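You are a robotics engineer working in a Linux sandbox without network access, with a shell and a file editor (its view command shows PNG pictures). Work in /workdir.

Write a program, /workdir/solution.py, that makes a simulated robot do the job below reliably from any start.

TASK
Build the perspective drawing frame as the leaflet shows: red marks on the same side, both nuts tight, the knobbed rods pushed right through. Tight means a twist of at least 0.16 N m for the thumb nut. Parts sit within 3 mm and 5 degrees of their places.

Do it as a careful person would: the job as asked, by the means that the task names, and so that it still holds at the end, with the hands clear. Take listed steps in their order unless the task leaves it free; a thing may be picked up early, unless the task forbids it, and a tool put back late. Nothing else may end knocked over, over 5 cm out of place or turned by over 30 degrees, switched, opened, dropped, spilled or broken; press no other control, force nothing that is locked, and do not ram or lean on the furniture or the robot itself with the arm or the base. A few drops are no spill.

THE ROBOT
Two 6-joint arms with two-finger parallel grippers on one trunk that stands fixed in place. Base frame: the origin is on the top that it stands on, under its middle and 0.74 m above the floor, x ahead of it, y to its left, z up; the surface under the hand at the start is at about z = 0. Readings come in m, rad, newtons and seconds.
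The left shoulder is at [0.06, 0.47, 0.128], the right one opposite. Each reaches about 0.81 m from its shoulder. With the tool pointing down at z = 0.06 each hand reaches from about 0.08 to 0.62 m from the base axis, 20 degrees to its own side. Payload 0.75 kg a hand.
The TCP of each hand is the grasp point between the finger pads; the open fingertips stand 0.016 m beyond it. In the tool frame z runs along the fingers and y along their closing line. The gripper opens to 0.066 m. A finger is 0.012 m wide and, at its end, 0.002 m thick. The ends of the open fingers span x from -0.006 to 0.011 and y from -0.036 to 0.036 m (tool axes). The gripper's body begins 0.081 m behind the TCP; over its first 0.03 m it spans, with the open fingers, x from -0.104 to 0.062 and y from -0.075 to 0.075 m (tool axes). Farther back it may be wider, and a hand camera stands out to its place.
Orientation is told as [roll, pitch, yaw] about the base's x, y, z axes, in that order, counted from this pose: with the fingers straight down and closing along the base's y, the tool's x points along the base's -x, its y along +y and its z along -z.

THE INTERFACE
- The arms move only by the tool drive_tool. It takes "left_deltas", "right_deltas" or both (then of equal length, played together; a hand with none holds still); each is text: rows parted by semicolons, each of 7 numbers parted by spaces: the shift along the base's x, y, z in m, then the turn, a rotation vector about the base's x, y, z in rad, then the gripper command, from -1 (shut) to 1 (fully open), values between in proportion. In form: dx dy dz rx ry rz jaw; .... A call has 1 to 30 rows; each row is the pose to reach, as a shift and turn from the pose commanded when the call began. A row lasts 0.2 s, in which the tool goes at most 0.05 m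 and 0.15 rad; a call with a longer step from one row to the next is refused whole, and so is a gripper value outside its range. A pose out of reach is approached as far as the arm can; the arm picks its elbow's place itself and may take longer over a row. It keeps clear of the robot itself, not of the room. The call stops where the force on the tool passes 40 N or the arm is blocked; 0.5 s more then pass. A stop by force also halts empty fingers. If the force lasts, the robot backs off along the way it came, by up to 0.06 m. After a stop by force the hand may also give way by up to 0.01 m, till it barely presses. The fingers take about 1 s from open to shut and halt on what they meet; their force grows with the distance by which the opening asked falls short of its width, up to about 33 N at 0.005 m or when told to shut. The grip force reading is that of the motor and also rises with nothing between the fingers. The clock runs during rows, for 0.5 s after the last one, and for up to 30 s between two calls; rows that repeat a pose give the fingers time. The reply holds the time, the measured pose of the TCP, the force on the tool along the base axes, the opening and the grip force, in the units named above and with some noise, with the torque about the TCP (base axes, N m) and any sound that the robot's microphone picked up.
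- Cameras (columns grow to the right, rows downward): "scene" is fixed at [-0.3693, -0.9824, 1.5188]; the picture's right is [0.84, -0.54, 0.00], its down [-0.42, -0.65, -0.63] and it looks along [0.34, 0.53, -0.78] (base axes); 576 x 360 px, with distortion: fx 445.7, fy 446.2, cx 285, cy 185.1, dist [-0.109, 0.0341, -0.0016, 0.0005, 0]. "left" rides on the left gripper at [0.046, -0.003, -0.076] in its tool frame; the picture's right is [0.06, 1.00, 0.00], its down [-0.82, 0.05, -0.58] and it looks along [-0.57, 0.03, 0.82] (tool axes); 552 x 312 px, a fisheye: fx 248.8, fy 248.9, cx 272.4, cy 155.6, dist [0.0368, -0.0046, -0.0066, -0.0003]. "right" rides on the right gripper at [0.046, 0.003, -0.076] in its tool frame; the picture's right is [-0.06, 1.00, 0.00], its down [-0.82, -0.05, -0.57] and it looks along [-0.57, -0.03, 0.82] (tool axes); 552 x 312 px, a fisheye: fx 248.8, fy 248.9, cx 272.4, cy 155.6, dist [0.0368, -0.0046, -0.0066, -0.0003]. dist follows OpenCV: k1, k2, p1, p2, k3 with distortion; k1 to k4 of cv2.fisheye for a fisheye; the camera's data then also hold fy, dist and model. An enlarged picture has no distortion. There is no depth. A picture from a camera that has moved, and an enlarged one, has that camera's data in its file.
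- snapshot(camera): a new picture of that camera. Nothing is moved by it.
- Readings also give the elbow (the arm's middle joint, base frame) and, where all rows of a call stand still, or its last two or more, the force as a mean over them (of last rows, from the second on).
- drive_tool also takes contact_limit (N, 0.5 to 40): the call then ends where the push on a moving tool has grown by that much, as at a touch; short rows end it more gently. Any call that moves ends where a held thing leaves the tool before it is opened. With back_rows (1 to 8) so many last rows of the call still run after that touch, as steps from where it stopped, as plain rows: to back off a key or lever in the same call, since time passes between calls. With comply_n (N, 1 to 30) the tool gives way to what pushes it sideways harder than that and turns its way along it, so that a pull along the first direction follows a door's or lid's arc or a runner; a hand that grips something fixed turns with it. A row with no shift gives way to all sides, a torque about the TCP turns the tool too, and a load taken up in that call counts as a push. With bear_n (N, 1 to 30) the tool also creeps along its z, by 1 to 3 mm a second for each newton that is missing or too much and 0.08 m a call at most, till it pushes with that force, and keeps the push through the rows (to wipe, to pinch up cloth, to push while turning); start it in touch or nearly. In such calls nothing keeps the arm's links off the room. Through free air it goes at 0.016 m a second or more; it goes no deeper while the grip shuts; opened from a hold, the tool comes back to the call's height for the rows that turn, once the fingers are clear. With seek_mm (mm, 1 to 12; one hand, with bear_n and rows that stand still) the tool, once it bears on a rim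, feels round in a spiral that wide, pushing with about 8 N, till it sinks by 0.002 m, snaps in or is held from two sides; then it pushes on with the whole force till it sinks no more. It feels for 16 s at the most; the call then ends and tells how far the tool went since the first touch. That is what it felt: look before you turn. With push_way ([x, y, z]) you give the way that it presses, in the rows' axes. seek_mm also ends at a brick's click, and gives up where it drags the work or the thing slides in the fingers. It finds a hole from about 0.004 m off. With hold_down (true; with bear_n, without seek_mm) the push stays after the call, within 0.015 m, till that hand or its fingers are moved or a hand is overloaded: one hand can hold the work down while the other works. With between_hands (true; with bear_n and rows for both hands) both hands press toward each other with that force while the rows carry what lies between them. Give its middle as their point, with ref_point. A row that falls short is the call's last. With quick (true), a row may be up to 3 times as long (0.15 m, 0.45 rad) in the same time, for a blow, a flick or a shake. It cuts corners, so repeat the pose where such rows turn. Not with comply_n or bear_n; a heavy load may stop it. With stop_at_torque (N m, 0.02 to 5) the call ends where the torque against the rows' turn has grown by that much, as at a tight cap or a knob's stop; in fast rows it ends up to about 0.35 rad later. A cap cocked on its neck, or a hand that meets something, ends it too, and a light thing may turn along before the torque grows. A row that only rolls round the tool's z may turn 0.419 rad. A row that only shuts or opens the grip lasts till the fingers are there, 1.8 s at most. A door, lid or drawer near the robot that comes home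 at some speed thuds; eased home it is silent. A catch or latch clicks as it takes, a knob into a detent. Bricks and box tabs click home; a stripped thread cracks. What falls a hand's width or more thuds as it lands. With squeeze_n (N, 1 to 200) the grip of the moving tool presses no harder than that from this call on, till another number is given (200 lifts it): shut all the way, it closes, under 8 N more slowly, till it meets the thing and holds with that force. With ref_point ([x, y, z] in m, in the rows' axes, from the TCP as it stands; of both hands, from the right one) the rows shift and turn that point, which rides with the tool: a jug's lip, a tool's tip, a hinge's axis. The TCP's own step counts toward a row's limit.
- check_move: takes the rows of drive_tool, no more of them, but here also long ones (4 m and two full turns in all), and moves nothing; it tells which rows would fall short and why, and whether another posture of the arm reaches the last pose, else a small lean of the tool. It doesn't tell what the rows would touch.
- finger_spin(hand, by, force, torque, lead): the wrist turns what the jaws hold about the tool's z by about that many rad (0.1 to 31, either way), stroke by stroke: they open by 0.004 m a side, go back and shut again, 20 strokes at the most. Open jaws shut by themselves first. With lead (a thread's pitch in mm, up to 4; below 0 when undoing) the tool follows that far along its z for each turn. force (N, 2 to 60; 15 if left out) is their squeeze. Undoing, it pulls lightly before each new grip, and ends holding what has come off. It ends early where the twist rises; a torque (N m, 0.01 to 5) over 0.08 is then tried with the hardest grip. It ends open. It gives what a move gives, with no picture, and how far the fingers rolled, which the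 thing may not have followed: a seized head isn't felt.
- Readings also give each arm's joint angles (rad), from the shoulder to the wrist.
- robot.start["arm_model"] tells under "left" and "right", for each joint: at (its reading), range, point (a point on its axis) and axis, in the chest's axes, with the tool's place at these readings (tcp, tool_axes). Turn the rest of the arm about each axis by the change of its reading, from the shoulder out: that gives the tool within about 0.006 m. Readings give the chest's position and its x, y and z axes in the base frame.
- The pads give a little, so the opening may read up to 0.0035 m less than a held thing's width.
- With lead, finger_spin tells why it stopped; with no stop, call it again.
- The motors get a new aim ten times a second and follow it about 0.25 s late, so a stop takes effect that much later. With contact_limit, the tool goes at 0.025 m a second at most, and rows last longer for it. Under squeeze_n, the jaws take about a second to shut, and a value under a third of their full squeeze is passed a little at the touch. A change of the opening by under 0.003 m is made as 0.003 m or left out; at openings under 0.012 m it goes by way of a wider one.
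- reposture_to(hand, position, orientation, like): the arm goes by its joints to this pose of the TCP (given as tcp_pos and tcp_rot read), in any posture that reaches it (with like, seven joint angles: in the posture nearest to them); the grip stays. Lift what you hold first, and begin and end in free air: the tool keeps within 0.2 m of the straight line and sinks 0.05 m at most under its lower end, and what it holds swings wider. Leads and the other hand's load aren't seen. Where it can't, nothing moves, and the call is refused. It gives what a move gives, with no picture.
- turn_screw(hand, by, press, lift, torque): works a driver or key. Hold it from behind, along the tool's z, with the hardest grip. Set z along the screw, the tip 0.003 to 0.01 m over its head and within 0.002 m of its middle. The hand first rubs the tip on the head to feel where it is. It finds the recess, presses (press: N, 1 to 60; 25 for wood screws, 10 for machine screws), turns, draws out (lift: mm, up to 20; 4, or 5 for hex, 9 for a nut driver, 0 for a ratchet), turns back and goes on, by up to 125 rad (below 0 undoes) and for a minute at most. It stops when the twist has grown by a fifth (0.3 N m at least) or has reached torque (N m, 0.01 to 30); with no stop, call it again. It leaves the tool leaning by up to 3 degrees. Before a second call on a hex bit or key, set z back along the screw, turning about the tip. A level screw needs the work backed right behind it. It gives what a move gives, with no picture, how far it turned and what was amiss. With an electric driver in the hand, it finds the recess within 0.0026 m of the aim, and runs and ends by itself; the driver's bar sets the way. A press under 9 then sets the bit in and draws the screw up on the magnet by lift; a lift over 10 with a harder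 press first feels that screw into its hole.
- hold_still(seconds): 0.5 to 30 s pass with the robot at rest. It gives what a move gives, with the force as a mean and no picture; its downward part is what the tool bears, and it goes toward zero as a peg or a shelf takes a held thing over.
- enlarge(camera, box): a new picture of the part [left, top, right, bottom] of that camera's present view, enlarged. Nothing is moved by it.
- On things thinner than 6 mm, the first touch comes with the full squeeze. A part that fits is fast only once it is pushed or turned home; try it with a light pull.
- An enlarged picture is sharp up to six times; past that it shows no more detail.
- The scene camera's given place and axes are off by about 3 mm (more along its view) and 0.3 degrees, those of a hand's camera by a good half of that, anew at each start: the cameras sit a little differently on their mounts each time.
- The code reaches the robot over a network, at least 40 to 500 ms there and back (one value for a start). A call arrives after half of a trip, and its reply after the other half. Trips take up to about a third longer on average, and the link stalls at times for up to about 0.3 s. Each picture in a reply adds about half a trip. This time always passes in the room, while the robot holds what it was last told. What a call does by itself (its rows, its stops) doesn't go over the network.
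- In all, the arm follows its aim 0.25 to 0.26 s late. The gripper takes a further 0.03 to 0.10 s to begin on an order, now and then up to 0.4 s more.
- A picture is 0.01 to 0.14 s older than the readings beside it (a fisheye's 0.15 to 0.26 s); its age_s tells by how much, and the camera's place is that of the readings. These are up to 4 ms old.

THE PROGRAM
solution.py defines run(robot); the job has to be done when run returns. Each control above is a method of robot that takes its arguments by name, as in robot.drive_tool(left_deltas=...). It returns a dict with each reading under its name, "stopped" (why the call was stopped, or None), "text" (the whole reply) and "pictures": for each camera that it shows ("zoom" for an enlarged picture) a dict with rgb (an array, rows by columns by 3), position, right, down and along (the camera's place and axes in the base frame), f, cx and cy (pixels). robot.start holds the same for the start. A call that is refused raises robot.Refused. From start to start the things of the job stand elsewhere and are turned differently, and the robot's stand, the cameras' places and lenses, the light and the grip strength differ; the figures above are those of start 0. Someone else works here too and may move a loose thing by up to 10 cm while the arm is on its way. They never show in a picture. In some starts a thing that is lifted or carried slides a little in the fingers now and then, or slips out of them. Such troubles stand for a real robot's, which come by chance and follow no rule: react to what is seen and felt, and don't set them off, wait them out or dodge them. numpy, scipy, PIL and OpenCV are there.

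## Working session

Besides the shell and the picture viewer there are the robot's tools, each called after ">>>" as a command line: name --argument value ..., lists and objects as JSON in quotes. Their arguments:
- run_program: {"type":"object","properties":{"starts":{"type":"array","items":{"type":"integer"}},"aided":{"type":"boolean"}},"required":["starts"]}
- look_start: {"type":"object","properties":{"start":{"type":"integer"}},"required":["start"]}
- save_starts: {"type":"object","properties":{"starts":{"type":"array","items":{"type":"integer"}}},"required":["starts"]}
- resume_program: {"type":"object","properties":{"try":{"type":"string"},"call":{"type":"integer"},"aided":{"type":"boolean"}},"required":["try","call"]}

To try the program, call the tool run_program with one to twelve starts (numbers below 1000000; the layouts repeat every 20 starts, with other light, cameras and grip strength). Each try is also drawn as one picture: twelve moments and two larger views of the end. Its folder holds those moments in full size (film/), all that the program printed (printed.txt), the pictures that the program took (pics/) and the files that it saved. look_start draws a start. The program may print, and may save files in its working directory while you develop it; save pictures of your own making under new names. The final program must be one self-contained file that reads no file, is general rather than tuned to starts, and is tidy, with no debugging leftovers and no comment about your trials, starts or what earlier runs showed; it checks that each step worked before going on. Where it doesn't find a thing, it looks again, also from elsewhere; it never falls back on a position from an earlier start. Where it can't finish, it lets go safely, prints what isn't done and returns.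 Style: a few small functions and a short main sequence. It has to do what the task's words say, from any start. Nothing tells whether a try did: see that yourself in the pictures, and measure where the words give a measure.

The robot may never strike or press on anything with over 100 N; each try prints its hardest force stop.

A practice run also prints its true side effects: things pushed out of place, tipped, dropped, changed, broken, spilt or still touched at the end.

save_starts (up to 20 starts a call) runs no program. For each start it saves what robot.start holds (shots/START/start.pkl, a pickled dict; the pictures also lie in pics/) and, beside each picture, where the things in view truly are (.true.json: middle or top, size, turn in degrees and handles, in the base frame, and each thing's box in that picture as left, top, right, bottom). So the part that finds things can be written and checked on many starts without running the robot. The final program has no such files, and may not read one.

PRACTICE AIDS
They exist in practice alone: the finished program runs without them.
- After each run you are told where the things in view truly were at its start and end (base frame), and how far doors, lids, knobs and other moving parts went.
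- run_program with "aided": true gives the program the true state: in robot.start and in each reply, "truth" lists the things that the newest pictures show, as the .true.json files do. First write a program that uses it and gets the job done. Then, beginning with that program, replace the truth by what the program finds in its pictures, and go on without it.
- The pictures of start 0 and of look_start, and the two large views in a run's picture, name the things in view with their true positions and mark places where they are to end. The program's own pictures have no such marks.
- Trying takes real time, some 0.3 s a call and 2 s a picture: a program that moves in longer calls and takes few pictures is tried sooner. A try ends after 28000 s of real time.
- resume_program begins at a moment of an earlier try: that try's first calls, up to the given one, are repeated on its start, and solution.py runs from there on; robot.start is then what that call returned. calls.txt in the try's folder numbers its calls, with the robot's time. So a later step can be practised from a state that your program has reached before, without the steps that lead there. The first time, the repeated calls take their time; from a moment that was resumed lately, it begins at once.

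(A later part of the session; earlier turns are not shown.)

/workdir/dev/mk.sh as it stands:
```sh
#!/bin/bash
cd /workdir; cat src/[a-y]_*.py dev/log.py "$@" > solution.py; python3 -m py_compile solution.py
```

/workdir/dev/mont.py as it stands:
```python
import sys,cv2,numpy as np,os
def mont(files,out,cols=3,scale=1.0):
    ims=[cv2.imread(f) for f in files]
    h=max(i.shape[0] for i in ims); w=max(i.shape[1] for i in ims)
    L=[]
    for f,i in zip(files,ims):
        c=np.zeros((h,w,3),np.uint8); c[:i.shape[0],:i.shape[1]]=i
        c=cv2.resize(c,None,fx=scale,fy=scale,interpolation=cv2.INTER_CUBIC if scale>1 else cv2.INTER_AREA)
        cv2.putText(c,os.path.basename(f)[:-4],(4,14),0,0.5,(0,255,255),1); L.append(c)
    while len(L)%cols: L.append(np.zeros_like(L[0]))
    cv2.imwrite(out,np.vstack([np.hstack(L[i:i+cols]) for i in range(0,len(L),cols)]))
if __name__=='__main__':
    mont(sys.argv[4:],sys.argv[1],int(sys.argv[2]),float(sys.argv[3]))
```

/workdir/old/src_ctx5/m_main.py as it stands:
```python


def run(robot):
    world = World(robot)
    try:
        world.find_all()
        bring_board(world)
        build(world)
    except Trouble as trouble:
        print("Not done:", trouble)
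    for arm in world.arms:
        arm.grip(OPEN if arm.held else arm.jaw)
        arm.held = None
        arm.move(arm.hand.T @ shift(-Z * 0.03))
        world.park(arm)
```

```bash
cd /workdir; cat src/l_check.py src/m_main.py dev/log.py dev/trace.py
```

```text
# ---------------------------------------------------------------- checking the work

ASTRAY = {"upright": spread((0.2, 0.2, 0.3), (1, 0.2, 1)), "rail": spread((0.3, 2, 0.2), (1, 0, 0.3)),
          "nut": spread((0.2, 0.2, 1), 0), "knobbed rod": spread((0.2, 1, 3), (0.2, 0, 0)), "rod": spread(0.2, (1, 1, 0)),
          "post": spread((0.2, 0.2, 2), 0.5), "peep sight": spread((0.2, 0.2, 2), 1)}
INSPECTION = (((95, 65, 115), (0.5, -0.55, 0.65)), ((-80, 65, 115), (-0.5, -0.55, 0.65)), ((0, -75, 55), (0.6, 0.2, 0.75)))
TOLERANCE = 1.8 * MM


def stray(part):
    """How far a part that is built in stands from its place."""
    middle = part.shape.skin.mean(0)
    return norm(apply(part.T, middle) - apply(part.seat.pose, middle))


def inspect(world):
    """Look the frame over; gives the parts that are off their places."""
    board, parts = world.named("board")[0], [thing for thing in world.things if thing.built]
    for part in parts:
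        world.belief.loosen(part, ASTRAY[part.name])
    for point, (x, y, z) in INSPECTION:
        sides = [board.T[:3, :3] @ side for side in ((x, y, z), (x, -y, z))]
        view = world.look_from(apply(board.T, np.multiply(point, MM)), sides, 0.2, 0.6)
        world.belief.loosen(board, spread((1, 1, 0), (0, 0, 0.4)))
        for thing in [board] + parts:
            world.fit(view, thing)
    note('INSPECT', *[f'{p.name[:3]}{f1(apply(p.T, p.shape.skin.mean(0)) - apply(p.seat.pose, p.shape.skin.mean(0)))}' for p in parts])
    return [part for part in parts if part.name in ("knobbed rod", "post", "peep sight", "rail") and stray(part) > TOLERANCE]


def true_up(world):
    """Press home what has shifted since it was built in; the rail comes last, as it sets the frame upright."""
    for _ in range(4):
        strays = inspect(world)
        if not strays:
            return
        for part in sorted(strays, key=lambda part: part.name == "rail"):
            push_home(world, part, part.seat)
    raise Trouble("not in place: " + ", ".join(part.name for part in strays))


# ---------------------------------------------------------------- when something goes wrong

def put_back(world, arm):
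    """Return the held part to where it was taken from."""
    parent, T = arm.held.origin
    if parent and parent.name == "stand":
        fit_in(world, arm, Seat(parent, T, [30 * MM - apply(T, arm.held.shape.skin)[:, 2].min()], 1 * MM))
    else:
        put_down(world, arm, parent.world @ T if parent else T)


def find_again(world, thing, views):
    """Whether the pictures show the thing: where it was, or resting elsewhere on the table or the board's slab."""
    search, heights = Search(world, thing, views), (0, 25 * MM) if thing.kind.holds else (0,)
    return search.stays() or not thing.built and search.finds([shift(Z * h) @ rest for rest in thing.kind.rests for h in heights])


def look_again(world):
    """Look the table over anew, and search for what is no longer where it was."""
    doubted, views = [thing for thing in world.things if thing.parent is None or thing is world.in_work], []
    for stations in (SURVEY, SECOND_SURVEY):
        views += world.survey(stations)
        doubted = [thing for thing in doubted if not find_again(world, thing, views)]
        if all(thing.built or thing.name == "leaflet" for thing in doubted):
            return
    raise Trouble("lost: " + ", ".join(thing.name for thing in doubted))


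def recover(world, keep):
    """Get ready for a new attempt, with the part still in the hand if it is to be kept."""
    for arm in world.arms:
        if arm.held and not arm.holding:
            arm.held.parent, arm.held.T = arm.held.origin
            world.belief.reset(arm.held, spread(2, 2))
            arm.held = None
        if arm.held and keep:
            return
        if arm.held:
            put_back(world, arm)
        arm.rise(HIGH)
    look_again(world)


def persist(world, action, *args):
    """Do an action, with a few new attempts if it fails."""
    for attempt in range(4):
        try:
            return action(world, *args)
        except Trouble:
            recover(world, keep=action is install and attempt % 2 == 0)
    action(world, *args)


def withdraw(world):
    """Leave the hands empty and clear of the work."""
    for arm in world.arms:
        try:
            if arm.holding:
                put_back(world, arm)
            arm.jaw = OPEN
            world.park(arm)
        except Trouble as trouble:
            print("The hand is not clear:", trouble)


def bring_board(world):
    """Pull the board to where both hands reach all of it."""
    for _ in range(24):
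        if not persist(world, move_board):
            break


def build(world):
    for step in itertools.islice(steps(world), sum(thing.built for thing in world.things), None):
        persist(world, install, *step)


def run(robot):
    world = World(robot)
    try:
        find_all(world)
        bring_board(world)
        build(world)
        persist(world, true_up)
    except Trouble as trouble:
        print("Not done:", trouble)
    withdraw(world)

import pickle, time
class Log:
    def __init__(s,robot):
        s.robot=robot; s.log=[]; s.start=s.last=robot.start; s.Refused=robot.Refused; s.add('start',{},robot.start)
    def add(s,name,kw,r):
        d={k:v for k,v in r.items() if k!='pictures'}
        d['pictures']={c:{k:v for k,v in p.items() if k!='rgb'} for c,p in r.get('pictures',{}).items()}
        s.log.append((name,kw,d))
        if 'left_tcp_pos' in r: s.last=r
    def __getattr__(s,name):
        f=getattr(s.robot,name)
        def g(**kw):
            r=f(**kw); s.add(name,kw,r); return r
        return g
    def save(s): pickle.dump(s.log,open('log.pkl','wb'))
def text(rows): return "; ".join(" ".join(f"{v:.5f}" for v in r) for r in rows)
def tool(p,yaw=0,tilt=0): return pose(rot(Z*yaw)@rot(-Y*tilt)@DOWN,p)
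np.set_printoptions(precision=1,suppress=True,linewidth=200)
BOARDS=[[0.271, -0.028], [0.309, 0.025], [0.334, -0.016], [0.384, 0.043], [0.226, 0.078], [0.342, 0.003], [0.361, -0.023], [0.247, 0.069], [0.371, -0.044], [0.308, 0.022], [0.252, 0.072], [0.238, 0.032], [0.331, -0.044], [0.27, 0.011], [0.189, 0.087], [0.205, 0.03], [0.171, 0.011], [0.357, -0.127], [0.287, 0.029], [0.384, -0.003]]
def layout(robot):
    b=[t['centre'][:2] for t in robot.start['truth'] if 'board' in t['name']][0]
    return int(np.argmin(np.linalg.norm(np.array(BOARDS)-b,axis=1)))

# ---- development tracing
import traceback, os
TR=open('trace.txt','w'); ST=dict(n=0,L=None,view=None,drawn=[],t0=time.process_time())
def note(*a):
    print(f"[{len(ST['L'].log)-1} {ST['L'].last['time']:.0f}s]",*a,file=TR,flush=True)
def f1(v,k=1e3): return '('+' '.join(f'{x*k:.1f}' for x in v)+')'
def d6(d): return f1(d[:3])+f1(d[3:],1/DEG)
def overlay():
    v=ST['view']
    if v is None: return
    im=np.ascontiguousarray((255*(v.rgb[...,::-1]/255)**0.75).astype(np.uint8))
    for px,good in ST['drawn']:
        for p,g in zip(px,good): cv2.circle(im,(int(round(p[0])),int(round(p[1]))),0 if g else 1,(0,255,0) if g else (0,0,255),-1)
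    cv2.putText(im,str(v.call),(4,18),0,0.6,(0,255,255),2); cv2.imwrite(f'o{v.call:04d}.jpg',im,[1,88]); ST['view']=None; ST['drawn']=[]
_pic=Arm.picture
def pic_(self,point,half):
    overlay(); v=_pic(self,point,half); v.call=len(ST['L'].log)-1; ST['view']=v; return v
Arm.picture=pic_
_bfit=Belief.fit
def bfit_(self,view,body,others,least):
    before=inv(view.camera.world)@body.world; f=_bfit(self,view,body,others,least)
    c=body.shape.skin.mean(0); d=np.r_[view.camera.world[:3,:3]@(apply(f.result,c)-apply(before,c)),view.camera.world[:3,:3]@gap(before,f.result)[3:]]
    if f.seen>0 or view is ST['view']: note(f'   fit@{view.call} {body.name} {f.share:.2f}x{f.seen:.0f} moved {d6(d)}','' if f.share>=least else 'REJECTED')
    if view is ST['view']:
        b=Body('b',body.shape,view.camera.world@f.result); t=edge_points(view,b,[o for o in others if o is not body])
        if len(t):
            _,px,n,dk=image_edges(view,b,t); off,w=nearest_edges(edge_strength(view,px,n,dk,2),1.2); ST['drawn'].append((px,(w>0)&(np.abs(off)<1.5)))
    return f
Belief.fit=bfit_
_follow=Arm.follow
def follow_(self,joints,push=None,**o):
    r=_follow(self,joints,push,**o); T=arm_frames(self.side,joints[-1])[0]
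    note(f'   {self.side[0]} n{len(joints)} to {f1(T[:3,3])} miss {d6(gap(T,self.hand.T))} F{f1(self.force,1)} op {self.opening*1e3:.1f}','' if push is None else 'push',r or ''); return r
Arm.follow=follow_
def traced(owner,name,show=lambda *a,**k:'',after=lambda r,*a,**k:None):
    f=getattr(owner,name) if owner else globals()[name]
    def g(*a,**k):
        s=show(*a,**k)
        if s is not None: note(name,s)
        try: r=f(*a,**k)
        except Trouble as e: note('TROUBLE in',name,e); raise
        s=after(r,*a,**k)
        if s is not None: note(name,'->',s)
        return r
    setattr(owner,name,g) if owner else globals().__setitem__(name,g)
def where(t): return f'{t.name} {f1(t.middle)} yaw {yaw_of(t.world)/DEG:.1f} z {f1(t.world[:3,2],1)}'
def tilt_(h): return round(math.copysign(angle(h.pose[:3,2],-Z),-h.pose[2,0])/DEG)
traced(None,'fetch',lambda w,p,c:f'{where(p)} by {c.arm.side} tilt {tilt_(c.hold)} w {c.hold.width*1e3:.0f} cost {c.cost:.1f} cpu {time.process_time()-ST["t0"]:.0f}',lambda r,w,p,c:f'opening {c.arm.opening*1e3:.1f}')
traced(None,'put_down',lambda w,a,g:f1(g[:3,3]))
traced(None,'pull',lambda w,b,s:f'{s.side} {f1(s.track[0][:2])} {s.track[0][2]/DEG:.0f} to {f1(s.track[-1][:2])} {s.track[-1][2]/DEG:.0f} at {f1(s.hold.pose[:3,3])} heading {s.heading/DEG:.0f} cpu {time.process_time()-ST["t0"]:.0f}',lambda r,w,b,s:f'{f1(b.T[:2,3])} {yaw_of(b.T)/DEG:.0f}')
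traced(None,'install',lambda w,n,*a,**k:dump(w) or '===== '+n,lambda r,*a,**k:'done')
traced(Search,'finds',lambda *a,**k:None,lambda r,s,*a,**k:where(s.thing) if r else f'{s.thing.name} NOT FOUND')
traced(None,'recover',lambda w,keep:f'keep={keep}')
traced(None,'bring_board')
traced(None,'true_up',lambda w:dump(w) or '=====')
traced(None,'push_home',lambda w,p,*a:p.name)
traced(Search,'stays',lambda *a:None,lambda r,s:None if r else s.thing.name+' GONE')
traced(Fitting,'line_up',lambda f,*a:None,lambda r,f,*a:f1(f.off))
traced(Fitting,'enter',lambda f,*a:None,lambda r,f,m:f'{m*1e3:.0f} {r} {f1(f.off)}')
traced(Fitting,'wiggle',lambda f,*a:f'{a} at {f1(f.off)}')
traced(Fitting,'press_home',lambda f,*a:None,lambda r,f:f'{r} {f1(f.off)}')
_stt=swing_to_tip
def swing_to_tip(view,rod,pivot):
    a=rod.world; _stt(view,rod,pivot); note('   tip swung',f1(rod.world[:3,3]-a[:3,3]))
_thrust=Arm.thrust
def thrust_(self,T,back,end,*a):
    _thrust(self,T,back,end,*a)
    if self.held:
        p=self.held; tip=Z*p.shape.skin[:,2].min(); note('peck',p.name,f1(apply(inv(end@p.T)@p.world,tip)-tip))
Arm.thrust=thrust_
traced(Fitting,'look',lambda *a:None,lambda r,f,*a:f'{r} off {f1(f.off)}{f1(gap(np.eye(4),inv(f.goal)@f.part.world)[3:],1/DEG)}')
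import io, base64, zlib, sys
class _P(pickle.Pickler):
    def persistent_id(s,o):
        if o is ST['L']: return ('robot',)
        if isinstance(o,type) and o.__name__ in globals() and globals()[o.__name__] is o: return ('class',o.__name__)
        if isinstance(o,Kind): return ('kind',next(n for n,k in KINDS.items() if k is o))
        if isinstance(o,Shape): return ('shape',next((n for n,k in KINDS.items() if k.shape is o),None))
        if isinstance(o,dict) and 'pictures' in o: return ('reply',)
class _U(pickle.Unpickler):
    def persistent_load(s,p):
        return {'robot':lambda:ST['L'],'class':lambda:globals()[p[1]],'kind':lambda:KINDS[p[1]],'shape':lambda:KINDS[p[1]].shape if p[1] else robot_shape(),'reply':lambda:ST['L'].start}[p[0]]()
def dump(w):
    if ST['L'].log[-1][0]!='drive_tool': w.arms[0].grip(w.arms[0].jaw)
    b=io.BytesIO(); _P(b).dump((w,LENS_DATA,ST['L'].base+len(ST['L'].log)-1)); open(f"state{ST['L'].base+len(ST['L'].log)-1:04d}.b64",'wb').write(base64.b64encode(zlib.compress(b.getvalue())))
STATE=None
def old_state(w):
    w.in_work=getattr(w,'in_work',None)
    for a in w.arms: a.sag_doubt=getattr(a,'sag_doubt',1.0)
    for step in itertools.islice(steps(w),sum(t.__dict__.get('built',0) for t in w.things)):
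        min((t for t in w.named(step[0]) if t.__dict__.get('built')),key=lambda t:norm(t.T[:3,3]-step[1].pose[:3,3])).seat=step[1]
def main(L): _run(L)
def resumed(w): build(w); persist(w,true_up); withdraw(w)
_run=run
def run(robot):
    global LENS_DATA
    L=ST['L']=Log(robot); L.base=0
    try:
        if STATE:
            w,LENS_DATA,L.base=_U(io.BytesIO(zlib.decompress(base64.b64decode(STATE[min(STATE,key=lambda t:abs(t-robot.start['time']))])))).load()
            L.start={**robot.start,'pictures':{k:{**v,'rgb':np.zeros((312,552,3))} for k,v in LENS_DATA.items()}}; [setattr(t,'seat',t.__dict__.get('seat')) for t in w.things]; old_state(w); w.now()
            try: resumed(w)
            except Trouble as t: print('Not done:',t)
        else:
            LENS_DATA={s:{k:v for k,v in robot.start['pictures'][s].items() if k!='rgb'} for s in SIDE}; main(L)
    except Exception: traceback.print_exc(); traceback.print_exc(file=TR)
    finally: overlay(); L.save(); note('cpu',time.process_time()-ST['t0']); TR.close()
```

```bash
cd /workdir; dev/mk.sh dev/trace.py && echo ok; cat dev/sum.sh dev/tr.sh dev/ov.sh; ls runs | tail -50 | tr '\n' ' '; W=190 dev/tr.sh 025_start200 505 570
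```

```text
ok
#!/bin/bash
grep -v "fit@\|   [lr] n" /workdir/runs/$1*/trace.txt | cut -c1-${W:-260} | grep -v "look ->\|line_up\|tip swung\|install -> done\|fetch -> op" | awk '/ tw [0-9.-]* q6/{printf "%s%s ",$4,($7=="None"?"":$7); next}{print}'
#!/bin/bash
# tr.sh run from to [nofit]
awk -v a=$2 -v b=$3 '{n=substr($1,2)+0; if(n>=a&&n<=b)print}' /workdir/runs/$1*/trace.txt | cut -c1-${W:-190}
#!/bin/bash
# ov.sh run cols scale calls...  (nearest overlay at or after each call)
d=$(ls -d /workdir/runs/$1* | head -1); c=$2; s=$3; shift 3; F=()
for n in "$@"; do f=$(ls $d/o*.jpg | awk -F/ -v n=$n '{k=substr($NF,2,4)+0; if(k>=n){print; exit}}'); [ -n "$f" ] && F+=($f); done
python3 /workdir/dev/mont.py /workdir/v/a.png $c $s "${F[@]}"
014_start10 014_start11 014_start5 015_start5 016_start5 017_start1 017_start10 017_start11 017_start2 017_start5 018_start11 018_start5 019_start5 020_start11 021_start11 022_start11 023_start11 024_start11 025_start200 025_start201 025_start202 025_start203 025_start204 025_start205 025_start206 025_start207 025_start208 025_start209 025_start210 025_start211 026_start220 026_start221 026_start222 026_start223 026_start224 026_start225 026_start226 026_start227 026_start228 026_start229 027_start230 027_start231 027_start232 027_start233 027_start234 027_start235 027_start236 027_start237 027_start238 027_start239 [505 1410s]    l n1 to (303.2 38.9 193.8) miss (-0.1 -0.2 -0.1)(-0.0 -0.0 0.1) F(0.3 -2.7 0.9) op 21.7 push 
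[507 1413s]    l n4 to (302.7 39.3 213.6) miss (-0.9 1.3 -3.4)(0.3 0.1 0.3) F(-4.7 7.4 -2.7) op 39.7  
[509 1416s]    fit@509 board 1.00x107 moved (-0.4 0.8 -0.0)(0.1 0.0 -0.0) 
[509 1416s]    fit@509 upright 0.76x71 moved (0.3 0.6 -0.1)(-0.2 0.2 -0.1) 
[509 1416s]    fit@509 nut 0.74x143 moved (-0.7 -0.3 -0.5)(0.1 -0.3 -0.0) 
[510 1420s]    l n9 to (305.3 37.4 193.1) miss (-0.4 0.4 0.4)(-1.4 0.6 0.8) F(3.9 -5.6 1.8) op 39.7  
[512 1423s]    l n2 to (304.9 37.6 192.4) miss (-0.1 0.1 0.9)(-0.2 -0.1 0.0) F(3.4 -2.9 7.0) op 21.2 push 
[513 1424s]       tw 0.17 q6 50.9 None 0.0212
[514 1426s]       tw 0.21 q6 49.0 None 0.0212
[515 1427s]       tw 0.21 q6 47.2 None 0.0212
[516 1428s]       tw 0.20 q6 45.1 None 0.0212
[517 1430s]       tw 0.24 q6 43.1 None 0.0212
[518 1431s]       tw 0.30 q6 41.2 None 0.0212
[519 1432s]       tw 0.30 q6 39.0 None 0.0212
[520 1434s]       tw 0.29 q6 37.3 None 0.0212
[521 1435s]       tw 0.28 q6 35.1 None 0.0214
[522 1436s]       tw 0.28 q6 33.4 None 0.0214
[523 1438s]       tw 0.37 q6 31.1 None 0.0214
[524 1439s]       tw 0.34 q6 29.4 None 0.0214
[525 1441s]       tw 0.37 q6 27.2 None 0.0214
[526 1442s]       tw 0.39 q6 25.4 None 0.0214
[527 1443s]    l n1 to (305.3 38.1 193.5) miss (-0.3 0.1 0.1)(-0.0 0.1 -0.2) F(-1.3 2.2 -0.4) op 21.4 push 
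[529 1447s]    l n8 to (304.7 39.6 249.6) miss (-2.6 1.3 -3.5)(-0.1 0.5 -0.1) F(-4.9 7.7 -4.7) op 39.4  
[529 1447s] install -> done
[529 1447s] install ===== knobbed rod
[529 1447s] fetch knobbed rod (383.2 -423.2 20.8) yaw -82.5 z (-0.2 -1.0 0.0) by right tilt -70 w 5 cost 3.2 cpu 223
[531 1456s]    l n31 to (200.0 420.0 290.0) miss (5.8 2.7 15.0)(0.0 1.1 0.1) F(1.6 -1.9 3.0) op 39.4  
[532 1462s]    r n21 to (378.3 -451.7 80.7) miss (-0.3 4.7 -1.7)(1.0 1.4 0.6) F(0.2 0.1 1.8) op 23.2  
[533 1462s]    fit@533 rest 0.73x316 moved (0.8 -0.2 0.5)(0.3 -0.2 -0.7) 
[533 1462s]    fit@533 knobbed rod 0.86x143 moved (-0.1 -0.1 -0.1)(0.0 0.0 -0.0) 
[534 1465s]    r n8 to (378.9 -445.4 61.9) miss (0.7 -0.1 1.0)(-0.1 0.1 0.1) F(0.8 -0.8 2.1) op 23.2  
[535 1465s]    fit@535 rest 0.88x153 moved (-0.1 0.0 0.0)(0.0 -0.0 -0.1) 
[535 1465s]    fit@535 knobbed rod 0.87x84 moved (0.0 0.0 -0.1)(0.0 -0.0 0.1) 
[536 1470s]    r n15 to (380.8 -433.6 29.0) miss (-0.3 0.1 -0.7)(0.2 0.2 0.1) F(0.8 -0.1 2.5) op 23.2  
[537 1472s] fetch -> opening 3.7
[538 1474s]    r n7 to (380.6 -433.0 67.9) miss (-1.4 0.9 -1.4)(-0.0 0.1 -0.1) F(0.2 1.7 -1.7) op 3.7  
[539 1478s]    r n15 to (232.8 -327.7 84.8) miss (0.7 1.0 0.5)(0.5 -0.6 0.3) F(4.4 0.3 -0.2) op 3.7  
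[540 1478s]    fit@540 board 0.95x19 moved (0.7 -0.0 0.2)(0.0 -0.0 0.0) 
[540 1478s]    fit@540 upright 0.95x106 moved (-0.6 -0.9 0.7)(0.0 -0.2 -0.0) 
[540 1478s]    fit@540 upright 0.00x0 moved (0.0 0.0 0.0)(0.0 0.0 0.0) REJECTED
[540 1478s]    fit@540 rail 1.00x41 moved (-0.0 -0.1 -0.0)(0.0 -0.0 -0.0) 
[540 1478s]    fit@540 knobbed rod 0.80x103 moved (0.2 0.0 -0.5)(0.4 -0.1 -0.1) 
[540 1478s]    tip swung (-0.0 0.0 0.4)
[540 1478s]    fit@540 knobbed rod 0.81x101 moved (0.0 0.0 -0.2)(0.1 -0.0 0.0) 
[540 1478s] look -> True off (-2.3 -0.2 137.8)(-0.2 1.2 0.4)
[541 1482s]    r n9 to (236.6 -307.1 85.6) miss (0.7 -1.2 0.1)(0.2 0.1 -0.1) F(-2.9 -3.0 -1.6) op 3.7  
[541 1482s] line_up -> (-0.6 1.2 119.0)
[542 1482s]    fit@542 board 0.63x24 moved (-0.0 -0.2 -0.2)(-0.0 0.0 -0.0) 
[542 1482s]    fit@542 upright 0.94x95 moved (0.0 -0.1 0.0)(-0.0 -0.0 0.0) 
[542 1482s]    fit@542 upright 0.00x0 moved (0.0 0.0 0.0)(0.0 0.0 0.0) REJECTED
[542 1482s]    fit@542 rail 0.98x46 moved (0.1 0.0 -0.2)(0.0 -0.0 -0.0) 
[542 1482s]    fit@542 knobbed rod 0.84x102 moved (-0.0 0.1 0.0)(0.0 -0.0 0.0) 
[542 1482s]    tip swung (0.0 -0.1 -1.1)
[542 1482s]    fit@542 knobbed rod 0.83x102 moved (0.0 0.1 0.1)(0.4 -0.1 0.0) 
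[542 1482s] look -> True off (-0.8 1.1 118.6)(0.1 0.2 -0.1)
[543 1486s]    r n8 to (236.6 -307.4 85.5) miss (-0.2 -0.7 -0.5)(0.2 -0.0 -0.3) F(-2.7 -3.7 -1.5) op 3.7  
[543 1486s] line_up -> (0.1 0.6 118.7)
[544 1486s]    fit@544 board 0.94x35 moved (-0.3 0.1 -0.0)(-0.0 -0.0 0.1) 
[544 1486s]    fit@544 upright 0.88x145 moved (-0.3 -0.0 0.3)(0.0 -0.1 -0.0) 
[544 1486s]    fit@544 upright 0.00x0 moved (0.0 0.0 0.0)(0.0 0.0 0.0) REJECTED
[544 1486s]    fit@544 rail 0.00x0 moved (0.0 0.0 0.0)(0.0 0.0 0.0) REJECTED
[544 1486s]    fit@544 knobbed rod 1.00x72 moved (-0.0 -0.3 0.3)(0.0 -0.0 0.0) 
[544 1486s]    tip swung (0.0 -0.0 -0.5)
[544 1486s]    fit@544 knobbed rod 1.00x72 moved (-0.0 -0.1 0.3)(0.1 -0.0 0.0) 
[544 1486s] look -> True off (-0.2 0.7 119.2)(0.4 0.1 -0.1)
[545 1491s]    r n17 to (239.7 -292.3 85.0) miss (-0.3 -0.2 -0.6)(0.0 -0.2 0.1) F(-2.0 -2.4 -0.9) op 3.7 push 
[545 1491s] peck knobbed rod (0.4 -0.4 0.3)
[545 1491s] enter -> 110 True (0.4 -0.4 103.3)
[546 1497s]    r n22 to (259.7 -191.3 85.0) miss (-0.9 3.4 2.0)(0.7 -0.3 0.1) F(-2.2 -4.5 -2.1) op 3.7 push 
[547 1498s]    r n1 to (258.8 -187.9 87.0) miss (1.6 1.4 0.5)(0.4 -0.4 -0.1) F(1.6 1.0 0.4) op 3.7 push 
[548 1498s]    fit@548 board 0.95x131 moved (0.1 0.5 0.2)(0.0 -0.0 0.0) 
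[548 1498s]    fit@548 upright 0.32x34 moved (0.0 0.0 -0.1)(-0.0 0.0 -0.0) REJECTED
[548 1498s]    fit@548 upright 0.00x0 moved (0.0 0.0 0.0)(0.0 0.0 0.0) REJECTED
[548 1498s]    fit@548 rail 0.00x0 moved (0.0 0.0 0.0)(0.0 0.0 0.0) REJECTED
[548 1498s]    fit@548 knobbed rod 0.82x44 moved (-0.0 0.0 0.3)(-0.5 0.2 -0.4) 
[548 1498s] look -> True off (-4.3 1.0 -4.6)(0.5 0.6 0.4)
[548 1498s] press_home -> False (-4.3 1.0 -4.6)
[549 1500s]    r n1 to (260.3 -186.8 87.4) miss (0.9 0.9 0.0)(0.3 -0.4 -0.1) F(2.3 1.2 -0.8) op 3.7 push 
[550 1506s]    r n20 to (232.9 -328.9 87.4) miss (0.9 0.5 -1.4)(0.0 -0.1 0.2) F(2.1 1.2 -0.4) op 3.7 push 
[550 1506s] TROUBLE in install the knobbed rod does not go into its seat
[550 1506s] recover keep=True
[551 1507s]    l n2 to (206.2 422.2 305.7) miss (-1.9 2.0 10.9)(0.3 1.0 -0.0) F(-2.2 -0.6 -3.1) op 39.4  
[551 1507s] install ===== knobbed rod
[552 1509s]    r n2 to (232.6 -328.7 84.6) miss (0.3 0.6 -1.0)(-0.2 0.2 0.2) F(-2.2 -1.2 -1.8) op 3.7  
[553 1509s]    fit@553 board 0.91x23 moved (0.6 -0.3 -0.2)(-0.0 0.0 -0.1) 
[553 1509s]    fit@553 upright 0.95x109 moved (0.0 0.0 0.0)(-0.0 -0.0 0.0) 
[553 1509s]    fit@553 upright 0.00x0 moved (0.0 0.0 0.0)(0.0 0.0 0.0) REJECTED
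[553 1509s]    fit@553 rail 1.00x42 moved (0.1 -0.1 0.0)(0.0 0.0 -0.0) 
[553 1509s]    fit@553 knobbed rod 0.96x101 moved (-0.0 -0.3 -1.0)(-2.3 0.4 0.4) 
[553 1509s]    tip swung (0.0 -0.0 -0.0)
[553 1509s]    fit@553 knobbed rod 0.96x101 moved (0.0 0.0 -0.1)(-0.0 -0.0 0.0) 
[553 1509s] look -> True off (8.2 -1.8 139.6)(-0.7 -2.5 -0.1)
[554 1513s]    r n9 to (236.7 -307.3 85.3) miss (0.6 -0.6 1.3)(0.4 -0.2 -0.1) F(-1.8 -1.5 -1.8) op 3.7  
[555 1515s]    r n8 to (236.7 -307.3 85.3) miss (-0.8 0.0 0.7)(-0.1 -0.1 0.1) F(-3.0 -2.9 -1.2) op 3.7  
[555 1515s] line_up -> (-0.5 -1.0 118.1)
[556 1515s]    fit@556 board 0.45x27 moved (-0.2 -0.0 -0.1)(-0.0 0.0 0.0) REJECTED
[556 1515s]    fit@556 upright 0.94x96 moved (-0.5 0.1 -0.1)(-0.0 0.0 0.0) 
[556 1515s]    fit@556 upright 0.00x0 moved (0.0 0.0 0.0)(0.0 0.0 0.0) REJECTED
[556 1515s]    fit@556 rail 1.00x43 moved (-0.1 -0.1 -0.0)(0.0 -0.0 0.0) 
[556 1515s]    fit@556 knobbed rod 0.86x101 moved (0.0 0.1 0.1)(0.0 0.0 0.0) 
[556 1515s]    tip swung (0.0 -0.1 -1.1)
[556 1515s]    fit@556 knobbed rod 0.86x101 moved (0.0 0.2 0.1)(0.4 -0.1 0.0) 
[556 1515s] look -> True off (-0.7 -0.5 117.8)(0.0 -0.1 0.1)
[557 1519s]    r n8 to (236.7 -307.6 85.2) miss (0.2 0.5 0.1)(0.1 0.1 -0.1) F(-2.2 -3.2 -1.3) op 3.7  
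[557 1519s] line_up -> (-0.2 0.3 117.4)
[558 1519s]    fit@558 board 0.93x29 moved (-0.1 0.1 0.0)(-0.0 0.0 0.0) 
[558 1519s]    fit@558 upright 0.89x145 moved (-0.1 0.0 0.2)(0.0 0.0 -0.0) 
[558 1519s]    fit@558 upright 0.00x0 moved (0.0 0.0 0.0)(0.0 0.0 0.0) REJECTED
[558 1519s]    fit@558 rail 0.00x0 moved (0.0 0.0 0.0)(0.0 0.0 0.0) REJECTED
[558 1519s]    fit@558 knobbed rod 1.00x76 moved (-0.1 -0.4 0.3)(0.1 -0.0 0.1) 
[558 1519s]    tip swung (0.1 -0.1 -2.0)
[558 1519s]    fit@558 knobbed rod 0.99x76 moved (-0.0 -0.2 0.4)(0.6 -0.1 0.0) 
[558 1519s] look -> True off (-0.6 0.2 118.2)(0.0 -0.0 -0.1)
[559 1524s]    r n17 to (239.7 -292.2 84.5) miss (-0.2 -0.5 0.1)(-0.1 -0.2 0.0) F(-1.5 -2.6 -1.4) op 3.7 push 
[559 1524s] peck knobbed rod (0.0 -0.1 0.6)
[559 1524s] enter -> 110 True (0.0 -0.1 103.6)
[560 1530s]    r n22 to (259.6 -191.2 84.5) miss (-1.1 3.8 2.4)(0.7 -0.4 0.3) F(-2.0 -4.2 -1.5) op 3.7 push 
[561 1531s]    r n1 to (258.6 -187.4 86.9) miss (0.2 1.2 0.5)(0.2 -0.2 -0.3) F(2.8 0.1 -2.3) op 3.7 push 
[562 1531s]    fit@562 board 0.90x139 moved (0.5 0.2 0.1)(0.0 -0.1 -0.0) 
[562 1531s]    fit@562 upright 0.24x33 moved (0.0 0.0 -0.0)(-0.0 0.0 0.0) REJECTED
[562 1531s]    fit@562 upright 0.00x0 moved (0.0 0.0 0.0)(0.0 0.0 0.0) REJECTED
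[562 1531s]    fit@562 rail 0.00x0 moved (0.0 0.0 0.0)(0.0 0.0 0.0) REJECTED
[562 1531s]    fit@562 knobbed rod 0.89x45 moved (0.1 0.1 0.4)(-0.7 0.2 -1.2) 
[562 1531s] look -> True off (-4.0 0.7 -4.8)(1.2 0.2 0.2)
[562 1531s] press_home -> False (-4.0 0.7 -4.8)
[563 1533s]    r n1 to (258.3 -186.2 87.4) miss (-0.1 0.1 0.1)(0.0 -0.0 0.0) F(0.7 -1.3 -2.6) op 3.7 push 
[564 1538s]    r n20 to (230.1 -328.3 87.4) miss (1.3 -0.4 1.0)(-0.2 0.1 0.4) F(3.8 3.3 0.0) op 3.7 push 
[564 1538s] TROUBLE in install the knobbed rod does not go into its seat
[564 1538s] recover keep=False
[565 1540s]    l n2 to (204.3 424.2 316.6) miss (-2.3 3.3 9.2)(0.3 1.4 0.1) F(-1.9 -0.8 -3.9) op 39.4  
[565 1540s] put_down (406.5 -285.9 20.4)
[566 1544s]    r n16 to (380.6 -433.2 67.4) miss (0.9 2.0 -0.1)(-0.8 0.7 0.3) F(-3.8 0.8 -1.0) op 3.7  
[567 1544s]    fit@567 board 0.00x0 moved (0.0 0.0 0.0)(0.0 0.0 0.0) REJECTED
[567 1544s]    fit@567 knobbed rod 0.70x102 moved (-0.0 -0.4 -1.2)(-2.3 0.3 0.5) 
[568 1548s]    r n10 to (380.5 -433.0 36.2) miss (-0.4 0.0 0.8)(-0.1 0.4 -0.4) F(1.2 -0.6 2.0) op 3.7  
[569 1550s]    r n5 to (380.5 -433.0 27.2) miss (-1.1 0.5 0.1)(0.1 0.3 0.2) F(0.3 -0.1 3.4) op 3.7 push 
[570 1552s]    r n1 to (379.4 -432.5 27.3) miss (-0.2 -0.0 -0.0)(0.0 0.0 -0.0) F(1.1 0.2 3.0) op 3.7 push 
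```

```bash
cd /workdir; grep -h SEATED runs/025*/trace.txt runs/02[0-4]*/trace.txt | cut -d' ' -f3- | sort | cut -c1-110; W=150 dev/sum.sh 025_start211 | sed -n 1,400p | awk '{n=substr($1,2)+0; if((n>=185&&n<=215)||(n>=335&&n<=372))print}'
```

```text
SEATED knobbed rod [np.True_, np.False_] (0.0 0.0 0.0)(0.0 0.0 0.0)
SEATED knobbed rod [np.True_, np.True_] (0.3 0.1 -0.0)(0.0 0.0 0.1)
SEATED knobbed rod [np.True_, np.True_] (0.4 0.1 -0.0)(-0.0 0.0 0.2)
SEATED peep sight [np.True_, np.True_, np.True_] (0.0 -0.0 0.0)(-0.1 0.0 0.2)
SEATED post [np.True_, np.True_] (-0.2 -0.1 -0.1)(0.0 -0.5 0.1)
SEATED rail [np.True_, np.True_] (0.1 -0.1 0.2)(0.4 -0.0 0.1)
SEATED rail [np.True_, np.True_] (0.4 0.2 0.1)(-0.3 0.3 0.2)
SEATED rod [np.True_, np.True_] (-0.0 -0.0 -0.0)(0.2 -1.5 -0.0)
SEATED rod [np.True_, np.True_] (-0.0 -0.0 -0.0)(2.1 -1.6 0.0)
SEATED rod [np.True_, np.True_] (-0.0 -0.0 0.0)(-2.5 -0.5 0.0)
SEATED rod [np.True_, np.True_] (0.0 -0.0 -0.0)(1.0 -2.2 0.0)
SEATED rod [np.True_, np.True_] (0.0 -0.0 -0.0)(1.3 -1.9 0.0)
SEATED rod [np.True_, np.True_] (0.0 0.0 0.0)(-1.5 2.3 0.0)
SEATED upright [np.True_, np.True_] (-0.2 -0.1 -0.0)(-0.0 -0.1 0.0)
SEATED upright [np.True_, np.True_] (0.1 -0.1 -0.0)(-0.2 -0.2 0.2)
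SEATED upright [np.True_, np.True_] (0.2 -0.1 0.0)(0.0 0.0 0.1)
SEATED upright [np.True_, np.True_] (0.3 -0.1 -0.1)(-0.1 0.1 0.0)
[192 451s] peck rail (-1.4 -1.3 0.7)
[192 451s] enter -> 24 True (-1.4 -1.3 19.7)
[195 454s] wiggle (5, 0.003) at (-3.0 0.3 8.6)
[198 462s] wiggle (5, 0.006) at (-1.0 -0.7 8.4)
[198 462s] TROUBLE in wiggle a pose is out of the right arm's reach
[198 462s] TROUBLE in press_home a pose is out of the right arm's reach
[199 464s] TROUBLE in install a pose is out of the right arm's reach
[199 464s] recover keep=True
[200 466s] install ===== rail
[200 466s] TROUBLE in install the rail cannot be brought to its seat as it is held
[200 466s] recover keep=False
[201 467s] put_down (190.9 -326.5 0.0)
[337 810s]    stroke (1.4 1.0 0.4) op 0.022 tw -0.17 height 0.7 stopped in row 21 (right hand): the torque grew by the amount asked; the commanded pos
[361 844s] fetch nut (416.4 -52.5 10.8) yaw 0.3 z (-0.0 0.0 1.0) by right tilt 0 w 24 cost 3.8 cpu 107
[363 857s] TROUBLE in fetch the nut is not where it was
[363 857s] TROUBLE in install the nut is not where it was
[363 857s] recover keep=True
```

```bash
cd /workdir; W=170 dev/tr.sh 025_start211 176 202 | grep -v "x0 moved"; W=170 dev/tr.sh 025_start211 360 384 | grep -v "x0 moved" | grep -v "fit@3[6-9][5-9]\|fit@3[78]"
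```

```text
[176 404s] install ===== rail
[176 404s] fetch rail (191.5 -326.7 8.0) yaw 104.5 z (-0.0 0.0 1.0) by right tilt -12 w 34 cost 2.4 cpu 85
[177 411s]    l n27 to (200.0 420.0 290.0) miss (-2.0 -0.5 4.2)(-0.4 -0.1 -0.1) F(0.7 -2.1 2.6) op 21.7  
[178 416s]    r n19 to (188.6 -315.6 74.8) miss (-0.3 1.7 -0.9)(-0.1 -0.0 0.1) F(0.0 0.8 1.2) op 52.2  
[179 416s]    fit@179 rail 0.90x264 moved (1.2 3.2 2.7)(0.4 -0.2 -0.3) 
[180 419s]    r n8 to (189.3 -319.5 55.2) miss (-0.4 0.4 0.2)(0.2 -0.0 0.3) F(-1.1 0.1 1.4) op 52.2  
[181 419s]    fit@181 rail 0.80x300 moved (-0.1 0.1 0.2)(-0.0 -0.0 0.1) 
[182 423s]    r n14 to (190.9 -326.5 21.0) miss (0.2 -0.2 -0.9)(-0.1 0.0 0.2) F(0.2 1.7 2.0) op 52.2  
[183 424s] fetch -> opening 33.6
[184 427s]    r n7 to (191.6 -327.8 59.8) miss (-0.1 0.2 -0.1)(-0.2 0.2 0.1) F(0.2 0.4 -3.8) op 33.6  
[186 439s]    r n42 to (283.5 32.9 231.1) miss (-2.0 -1.3 1.6)(0.1 -0.4 -0.2) F(-4.7 -9.1 -4.4) op 33.6  
[187 439s]    fit@187 board 1.00x100 moved (-0.9 -2.6 -3.6)(-0.6 0.2 0.5) 
[187 439s]    fit@187 rail 0.88x267 moved (-0.2 -0.7 -0.3)(0.1 -0.5 0.2) 
[187 439s] look -> True off (1.7 -1.5 59.0)(1.0 0.9 -0.5)
[188 443s]    r n10 to (284.0 33.7 205.4) miss (0.9 0.8 -2.5)(-0.4 0.4 -0.3) F(4.7 8.8 3.1) op 33.6  
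[188 443s] line_up -> (-0.8 0.7 25.5)
[189 443s]    fit@189 board 1.00x101 moved (0.4 0.7 0.1)(0.1 0.1 -0.0) 
[189 443s]    fit@189 rail 0.91x286 moved (0.0 0.0 -0.0)(-0.1 -0.3 -0.0) 
[189 443s] look -> True off (-0.4 0.2 25.5)(-0.0 -0.6 -0.3)
[190 446s]    r n9 to (284.2 33.7 205.4) miss (0.4 -1.1 -1.2)(-0.2 -0.0 0.0) F(5.6 9.4 1.9) op 33.6  
[190 446s] line_up -> (1.1 0.5 26.8)
[191 446s]    fit@191 board 0.50x6 moved (-0.2 0.3 -0.5)(0.0 0.1 0.0) REJECTED
[191 446s]    fit@191 rail 0.85x222 moved (0.0 -0.2 0.4)(0.1 0.8 -0.1) 
[191 446s] look -> False off (1.3 0.5 27.2)(-0.7 -0.2 -0.0)
[192 451s]    r n14 to (284.0 34.0 196.0) miss (-1.3 1.5 0.7)(0.1 -0.3 0.0) F(5.9 8.9 2.1) op 33.6 push 
[192 451s] peck rail (-1.4 -1.3 0.7)
[192 451s] enter -> 24 True (-1.4 -1.3 19.7)
[193 453s]    r n5 to (284.0 34.0 177.0) miss (-0.6 0.7 9.0)(0.7 -0.6 0.1) F(2.8 5.6 7.6) op 33.6 push 
[194 454s]    r n3 to (284.0 34.0 177.0) miss (0.4 1.7 8.7)(1.0 -0.6 0.1) F(-1.3 -2.5 13.4) op 33.6 push 
[195 454s]    fit@195 board 1.00x81 moved (-0.1 -0.1 -0.5)(-0.0 0.1 -0.0) 
[195 454s]    fit@195 upright 0.25x8 moved (0.0 -0.0 0.0)(0.0 -0.0 -0.0) REJECTED
[195 454s]    fit@195 rail 0.90x294 moved (-0.1 0.3 -0.7)(4.1 -0.5 -0.1) 
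[195 454s] look -> True off (-3.0 0.3 8.6)(0.9 5.2 -0.0)
[195 454s] wiggle (5, 0.003) at (-3.0 0.3 8.6)
[196 461s]    r n26 to (284.2 34.6 186.2) miss (-0.5 0.0 0.2)(-0.2 -0.2 0.2) F(4.2 6.9 6.8) op 33.6 push 
[197 462s]    r n3 to (284.2 34.6 177.6) miss (-0.5 0.1 8.5)(0.8 -0.5 0.2) F(0.8 3.8 9.0) op 33.6 push 
[198 462s]    fit@198 board 0.95x57 moved (0.4 -0.0 -0.1)(0.0 0.0 -0.0) 
[198 462s]    fit@198 upright 0.27x7 moved (-0.0 0.0 -0.2)(-0.0 0.0 0.0) REJECTED
[198 462s]    fit@198 rail 0.90x286 moved (0.0 0.0 -0.2)(4.7 -0.3 -0.0) 
[198 462s] look -> True off (-1.0 -0.7 8.4)(0.5 5.5 0.2)
[198 462s] wiggle (5, 0.006) at (-1.0 -0.7 8.4)
[198 462s] TROUBLE in wiggle a pose is out of the right arm's reach
[198 462s] TROUBLE in press_home a pose is out of the right arm's reach
[199 464s]    r n1 to (283.4 34.8 186.3) miss (-0.1 -0.2 0.2)(0.0 0.1 -0.0) F(-3.1 -6.1 -2.9) op 33.6 push 
[199 464s] TROUBLE in install a pose is out of the right arm's reach
[199 464s] recover keep=True
[200 466s]    l n2 to (198.0 419.6 294.2) miss (-1.1 1.2 -1.3)(0.1 0.3 0.2) F(0.1 -0.2 -0.3) op 21.7  
[200 466s] install ===== rail
[200 466s] TROUBLE in install the rail cannot be brought to its seat as it is held
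[200 466s] recover keep=False
[201 467s]    l n2 to (196.9 420.8 292.9) miss (-0.1 -0.2 0.0)(-0.0 0.0 0.1) F(0.3 1.2 0.2) op 21.7  
[201 467s] put_down (190.9 -326.5 0.0)
[361 844s]    r n8 to (274.0 -57.4 247.9) miss (1.4 -1.5 0.1)(0.5 -0.0 -0.3) F(-3.0 -4.1 -1.6) op 39.5  
[361 844s] install -> done
[361 844s] install ===== nut
[361 844s] fetch nut (416.4 -52.5 10.8) yaw 0.3 z (-0.0 0.0 1.0) by right tilt 0 w 24 cost 3.8 cpu 107
[362 857s]    r n20 to (416.4 -52.1 77.0) miss (-0.7 2.7 0.2)(-0.6 0.7 0.1) F(-0.2 -0.3 1.7) op 42.3  
[363 857s]    fit@363 nut 0.05x72 moved (-1.5 0.7 0.2)(-0.0 0.0 -0.1) REJECTED
[363 857s] TROUBLE in fetch the nut is not where it was
[363 857s] TROUBLE in install the nut is not where it was
[363 857s] recover keep=True
[364 859s]    l n2 to (198.5 420.8 290.0) miss (-0.6 0.1 -0.9)(0.1 0.3 0.1) F(-2.6 -0.4 -2.0) op 21.7  
[365 862s]    r n13 to (362.3 -112.5 290.0) miss (-0.5 -2.5 4.3)(0.3 -0.4 -0.6) F(-5.2 -7.1 -5.2) op 42.3  
[367 871s]    r n34 to (200.0 -420.0 290.0) miss (-2.1 -1.7 1.7)(0.2 -1.8 -0.2) F(1.7 1.5 3.0) op 42.3  
[368 876s]    l n18 to (120.0 250.0 290.0) miss (-0.5 1.5 -0.6)(0.2 -0.3 0.2) F(-0.1 2.5 -2.6) op 21.7  
[370 881s]    l n15 to (200.0 100.0 290.0) miss (0.6 -1.5 -1.1)(0.0 0.1 -0.4) F(-1.3 5.9 -4.2) op 21.7  
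[373 884s]    l n10 to (380.0 200.0 290.0) miss (-0.7 0.8 -0.3)(0.1 -0.1 0.1) F(4.1 -4.7 3.2) op 21.7  
[375 888s]    l n11 to (420.0 400.0 290.0) miss (0.6 1.2 1.2)(0.2 -0.2 0.1) F(5.7 -1.3 2.7) op 21.7  
[377 893s]    l n14 to (220.0 450.0 290.0) miss (0.0 0.2 1.5)(-0.4 0.0 -0.1) F(2.4 -0.5 2.4) op 21.7  
[379 895s]    l n6 to (200.0 420.0 290.0) miss (-0.3 -0.2 -0.6)(0.0 0.1 0.3) F(1.8 0.1 2.4) op 21.7  
[380 900s]    r n18 to (120.0 -250.0 290.0) miss (3.2 -1.9 -0.5)(-0.1 -0.2 -0.3) F(-0.4 -2.6 -2.5) op 42.3  
[382 905s]    r n15 to (200.0 -100.0 290.0) miss (-1.4 0.9 0.1)(-0.2 -0.4 0.1) F(-2.4 -4.0 -3.6) op 42.3  
```

```bash
cd /workdir; dev/ov.sh 025_start211 3 0.55 188 191 194 197 363 400
```

```text
(no output)
```

View /workdir/v/a.png

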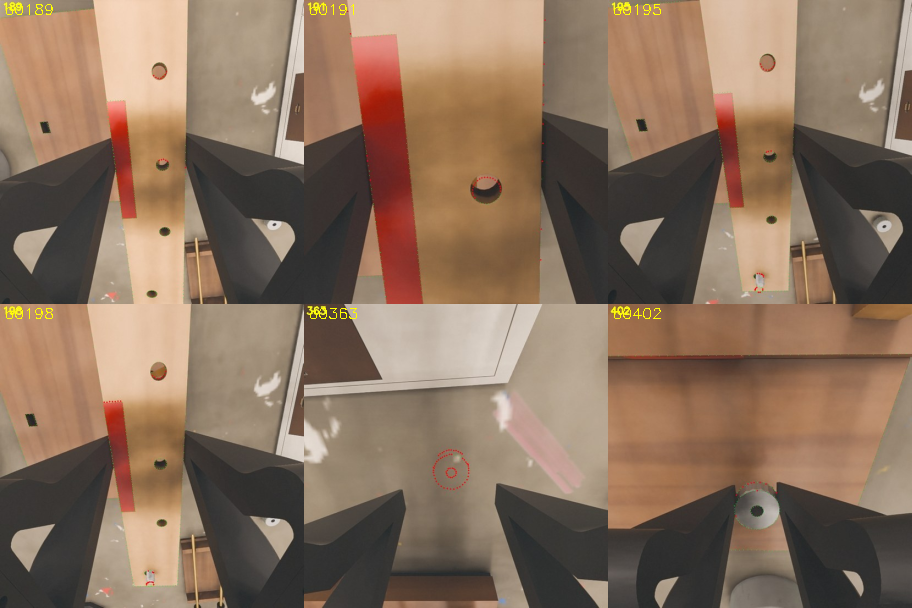

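```bash
cd /workdir; W=150 dev/sum.sh 025_start211 | awk '{n=substr($1,2)+0; if((n>=40&&n<=75)||(n>=200&&n<=240)||(n>=520))print}' | cut -c1-170; grep -h "wiggle (\|press_home ->" runs/02[0-5]*/trace.txt | cut -d' ' -f3- | grep -v "True" | sort | uniq -c | head -30
```

```text
[40 109s] install ===== upright
[40 109s] fetch upright (313.1 365.7 80.3) yaw -88.4 z (0.0 -0.0 1.0) by left tilt 16 w 26 cost 0.5 cpu 68
[55 150s] peck upright (0.3 0.2 1.7)
[55 150s] enter -> 24 True (0.3 0.2 20.7)
[58 154s] press_home -> False (-0.1 -0.3 2.8)
[60 158s] TROUBLE in install the upright does not go into its seat
[60 158s] recover keep=True
[60 158s] install ===== upright
[67 170s] peck upright (1.1 0.7 2.7)
[67 170s] enter -> 24 True (1.1 0.7 21.7)
[70 174s] press_home -> True (0.7 -0.2 -0.2)
[74 179s] SEATED upright [np.True_, np.True_] (0.1 -0.1 -0.0)(-0.2 -0.2 0.2)
[75 181s] install ===== upright
[75 181s] fetch upright (316.5 301.0 80.3) yaw -88.7 z (0.0 -0.0 1.0) by left tilt 0 w 26 cost 0.0 cpu 72
[200 466s] install ===== rail
[200 466s] TROUBLE in install the rail cannot be brought to its seat as it is held
[200 466s] recover keep=False
[201 467s] put_down (190.9 -326.5 0.0)
[235 546s] install ===== rail
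[235 546s] fetch rail (190.8 -327.0 8.0) yaw 104.6 z (-0.0 0.0 1.0) by right tilt -12 w 34 cost 2.4 cpu 92
[526 1239s] fetch knobbed rod (341.2 -315.5 20.8) yaw -109.5 z (0.0 -1.0 0.0) by right tilt -45 w 15 cost 2.3 cpu 135
[543 1282s] peck knobbed rod (0.4 0.8 -0.4)
[543 1282s] enter -> 212 True (0.4 0.8 204.6)
[550 1298s] peck knobbed rod (3.0 4.0 8.5)
[553 1306s] peck knobbed rod (-1.1 1.0 -0.6)
[553 1306s] enter -> 30 True (-1.1 1.0 22.4)
[556 1309s] press_home -> True (3.7 1.9 2.3)
[560 1315s] SEATED knobbed rod [np.True_, np.True_] (0.3 0.1 -0.0)(0.0 0.0 0.1)
[561 1316s] install ===== knobbed rod
[561 1316s] fetch knobbed rod (391.3 -314.4 20.8) yaw 46.3 z (0.0 -1.0 -0.0) by right tilt -45 w 15 cost 2.2 cpu 138
[577 1355s] peck knobbed rod (-1.3 -0.1 -0.4)
[577 1355s] enter -> 212 True (-1.3 -0.1 204.6)
[585 1374s] peck knobbed rod (-0.1 1.3 -0.4)
[585 1374s] enter -> 30 True (-0.1 1.3 22.6)
[588 1377s] press_home -> True (2.5 1.8 3.2)
[592 1383s] SEATED knobbed rod [np.True_, np.True_] (0.4 0.1 -0.0)(-0.0 0.0 0.2)
[593 1384s] install ===== post
[593 1384s] fetch post (242.9 430.8 27.9) yaw 160.2 z (0.0 0.0 1.0) by left tilt 0 w 16 cost 0.0 cpu 140
[609 1427s] peck post (-0.1 0.1 0.6)
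[609 1427s] enter -> 14 True (-0.1 0.1 9.6)
[612 1430s] press_home -> True (0.2 0.5 -0.5)
[616 1435s] SEATED post [np.True_, np.True_] (-0.2 -0.1 -0.1)(0.0 -0.5 0.1)
[617 1437s] install ===== peep sight
[617 1437s] fetch peep sight (246.8 228.5 46.5) yaw -88.3 z (0.0 -0.0 1.0) by left tilt 16 w 5 cost 0.8 cpu 143
[633 1477s] peck peep sight (-0.3 0.3 0.1)
[633 1477s] enter -> 16 True (-0.3 0.3 11.1)
[636 1480s] wiggle (5, 0.003) at (0.7 0.2 2.0)
[639 1489s] wiggle (5, 0.006) at (1.0 -0.5 2.0)
[642 1497s] wiggle (8, 0.006) at (2.2 -0.3 2.3)
[646 1506s] press_home -> True (1.8 -0.7 1.9)
[650 1512s] SEATED peep sight [np.True_, np.True_, np.True_] (0.0 -0.0 0.0)(-0.1 0.0 0.2)
[651 1513s] true_up =====
[661 1559s] INSPECT upr(-0.1 0.2 0.1) upr(0.1 0.2 0.0) rod(-0.6 -0.0 -0.0) rod(-0.7 0.1 -0.0) rod(-0.4 0.4 0.0) pee(0.2 -0.3 0.8) kno(0.2 0.1 -0.1) kn
[663 1568s] cpu 151.912632365
      1 press_home -> False (-0.1 -0.3 2.8)
      1 press_home -> False (-4.0 0.7 -4.8)
      1 press_home -> False (-4.3 1.0 -4.6)
      1 press_home -> False (0.2 -0.1 2.7)
      1 wiggle (5, 0.003) at (-1.0 0.5 2.5)
      1 wiggle (5, 0.003) at (-2.9 0.8 12.3)
      1 wiggle (5, 0.003) at (-3.0 0.3 8.6)
      1 wiggle (5, 0.003) at (0.7 0.2 2.0)
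      1 wiggle (5, 0.003) at (0.9 2.7 2.7)
      1 wiggle (5, 0.003) at (1.9 -0.5 2.0)
      1 wiggle (5, 0.006) at (-0.1 1.2 12.5)
      1 wiggle (5, 0.006) at (-0.5 2.0 2.4)
      1 wiggle (5, 0.006) at (-1.0 -0.7 8.4)
      1 wiggle (5, 0.006) at (-1.4 1.3 2.0)
      1 wiggle (5, 0.006) at (1.0 -0.5 2.0)
      1 wiggle (5, 0.006) at (1.6 -0.7 1.7)
      1 wiggle (8, 0.003) at (-1.2 1.3 1.5)
      1 wiggle (8, 0.006) at (-0.6 2.4 1.7)
      1 wiggle (8, 0.006) at (-1.0 1.0 1.7)
      1 wiggle (8, 0.006) at (1.3 -0.4 1.5)
      1 wiggle (8, 0.006) at (2.2 -0.3 2.3)
```

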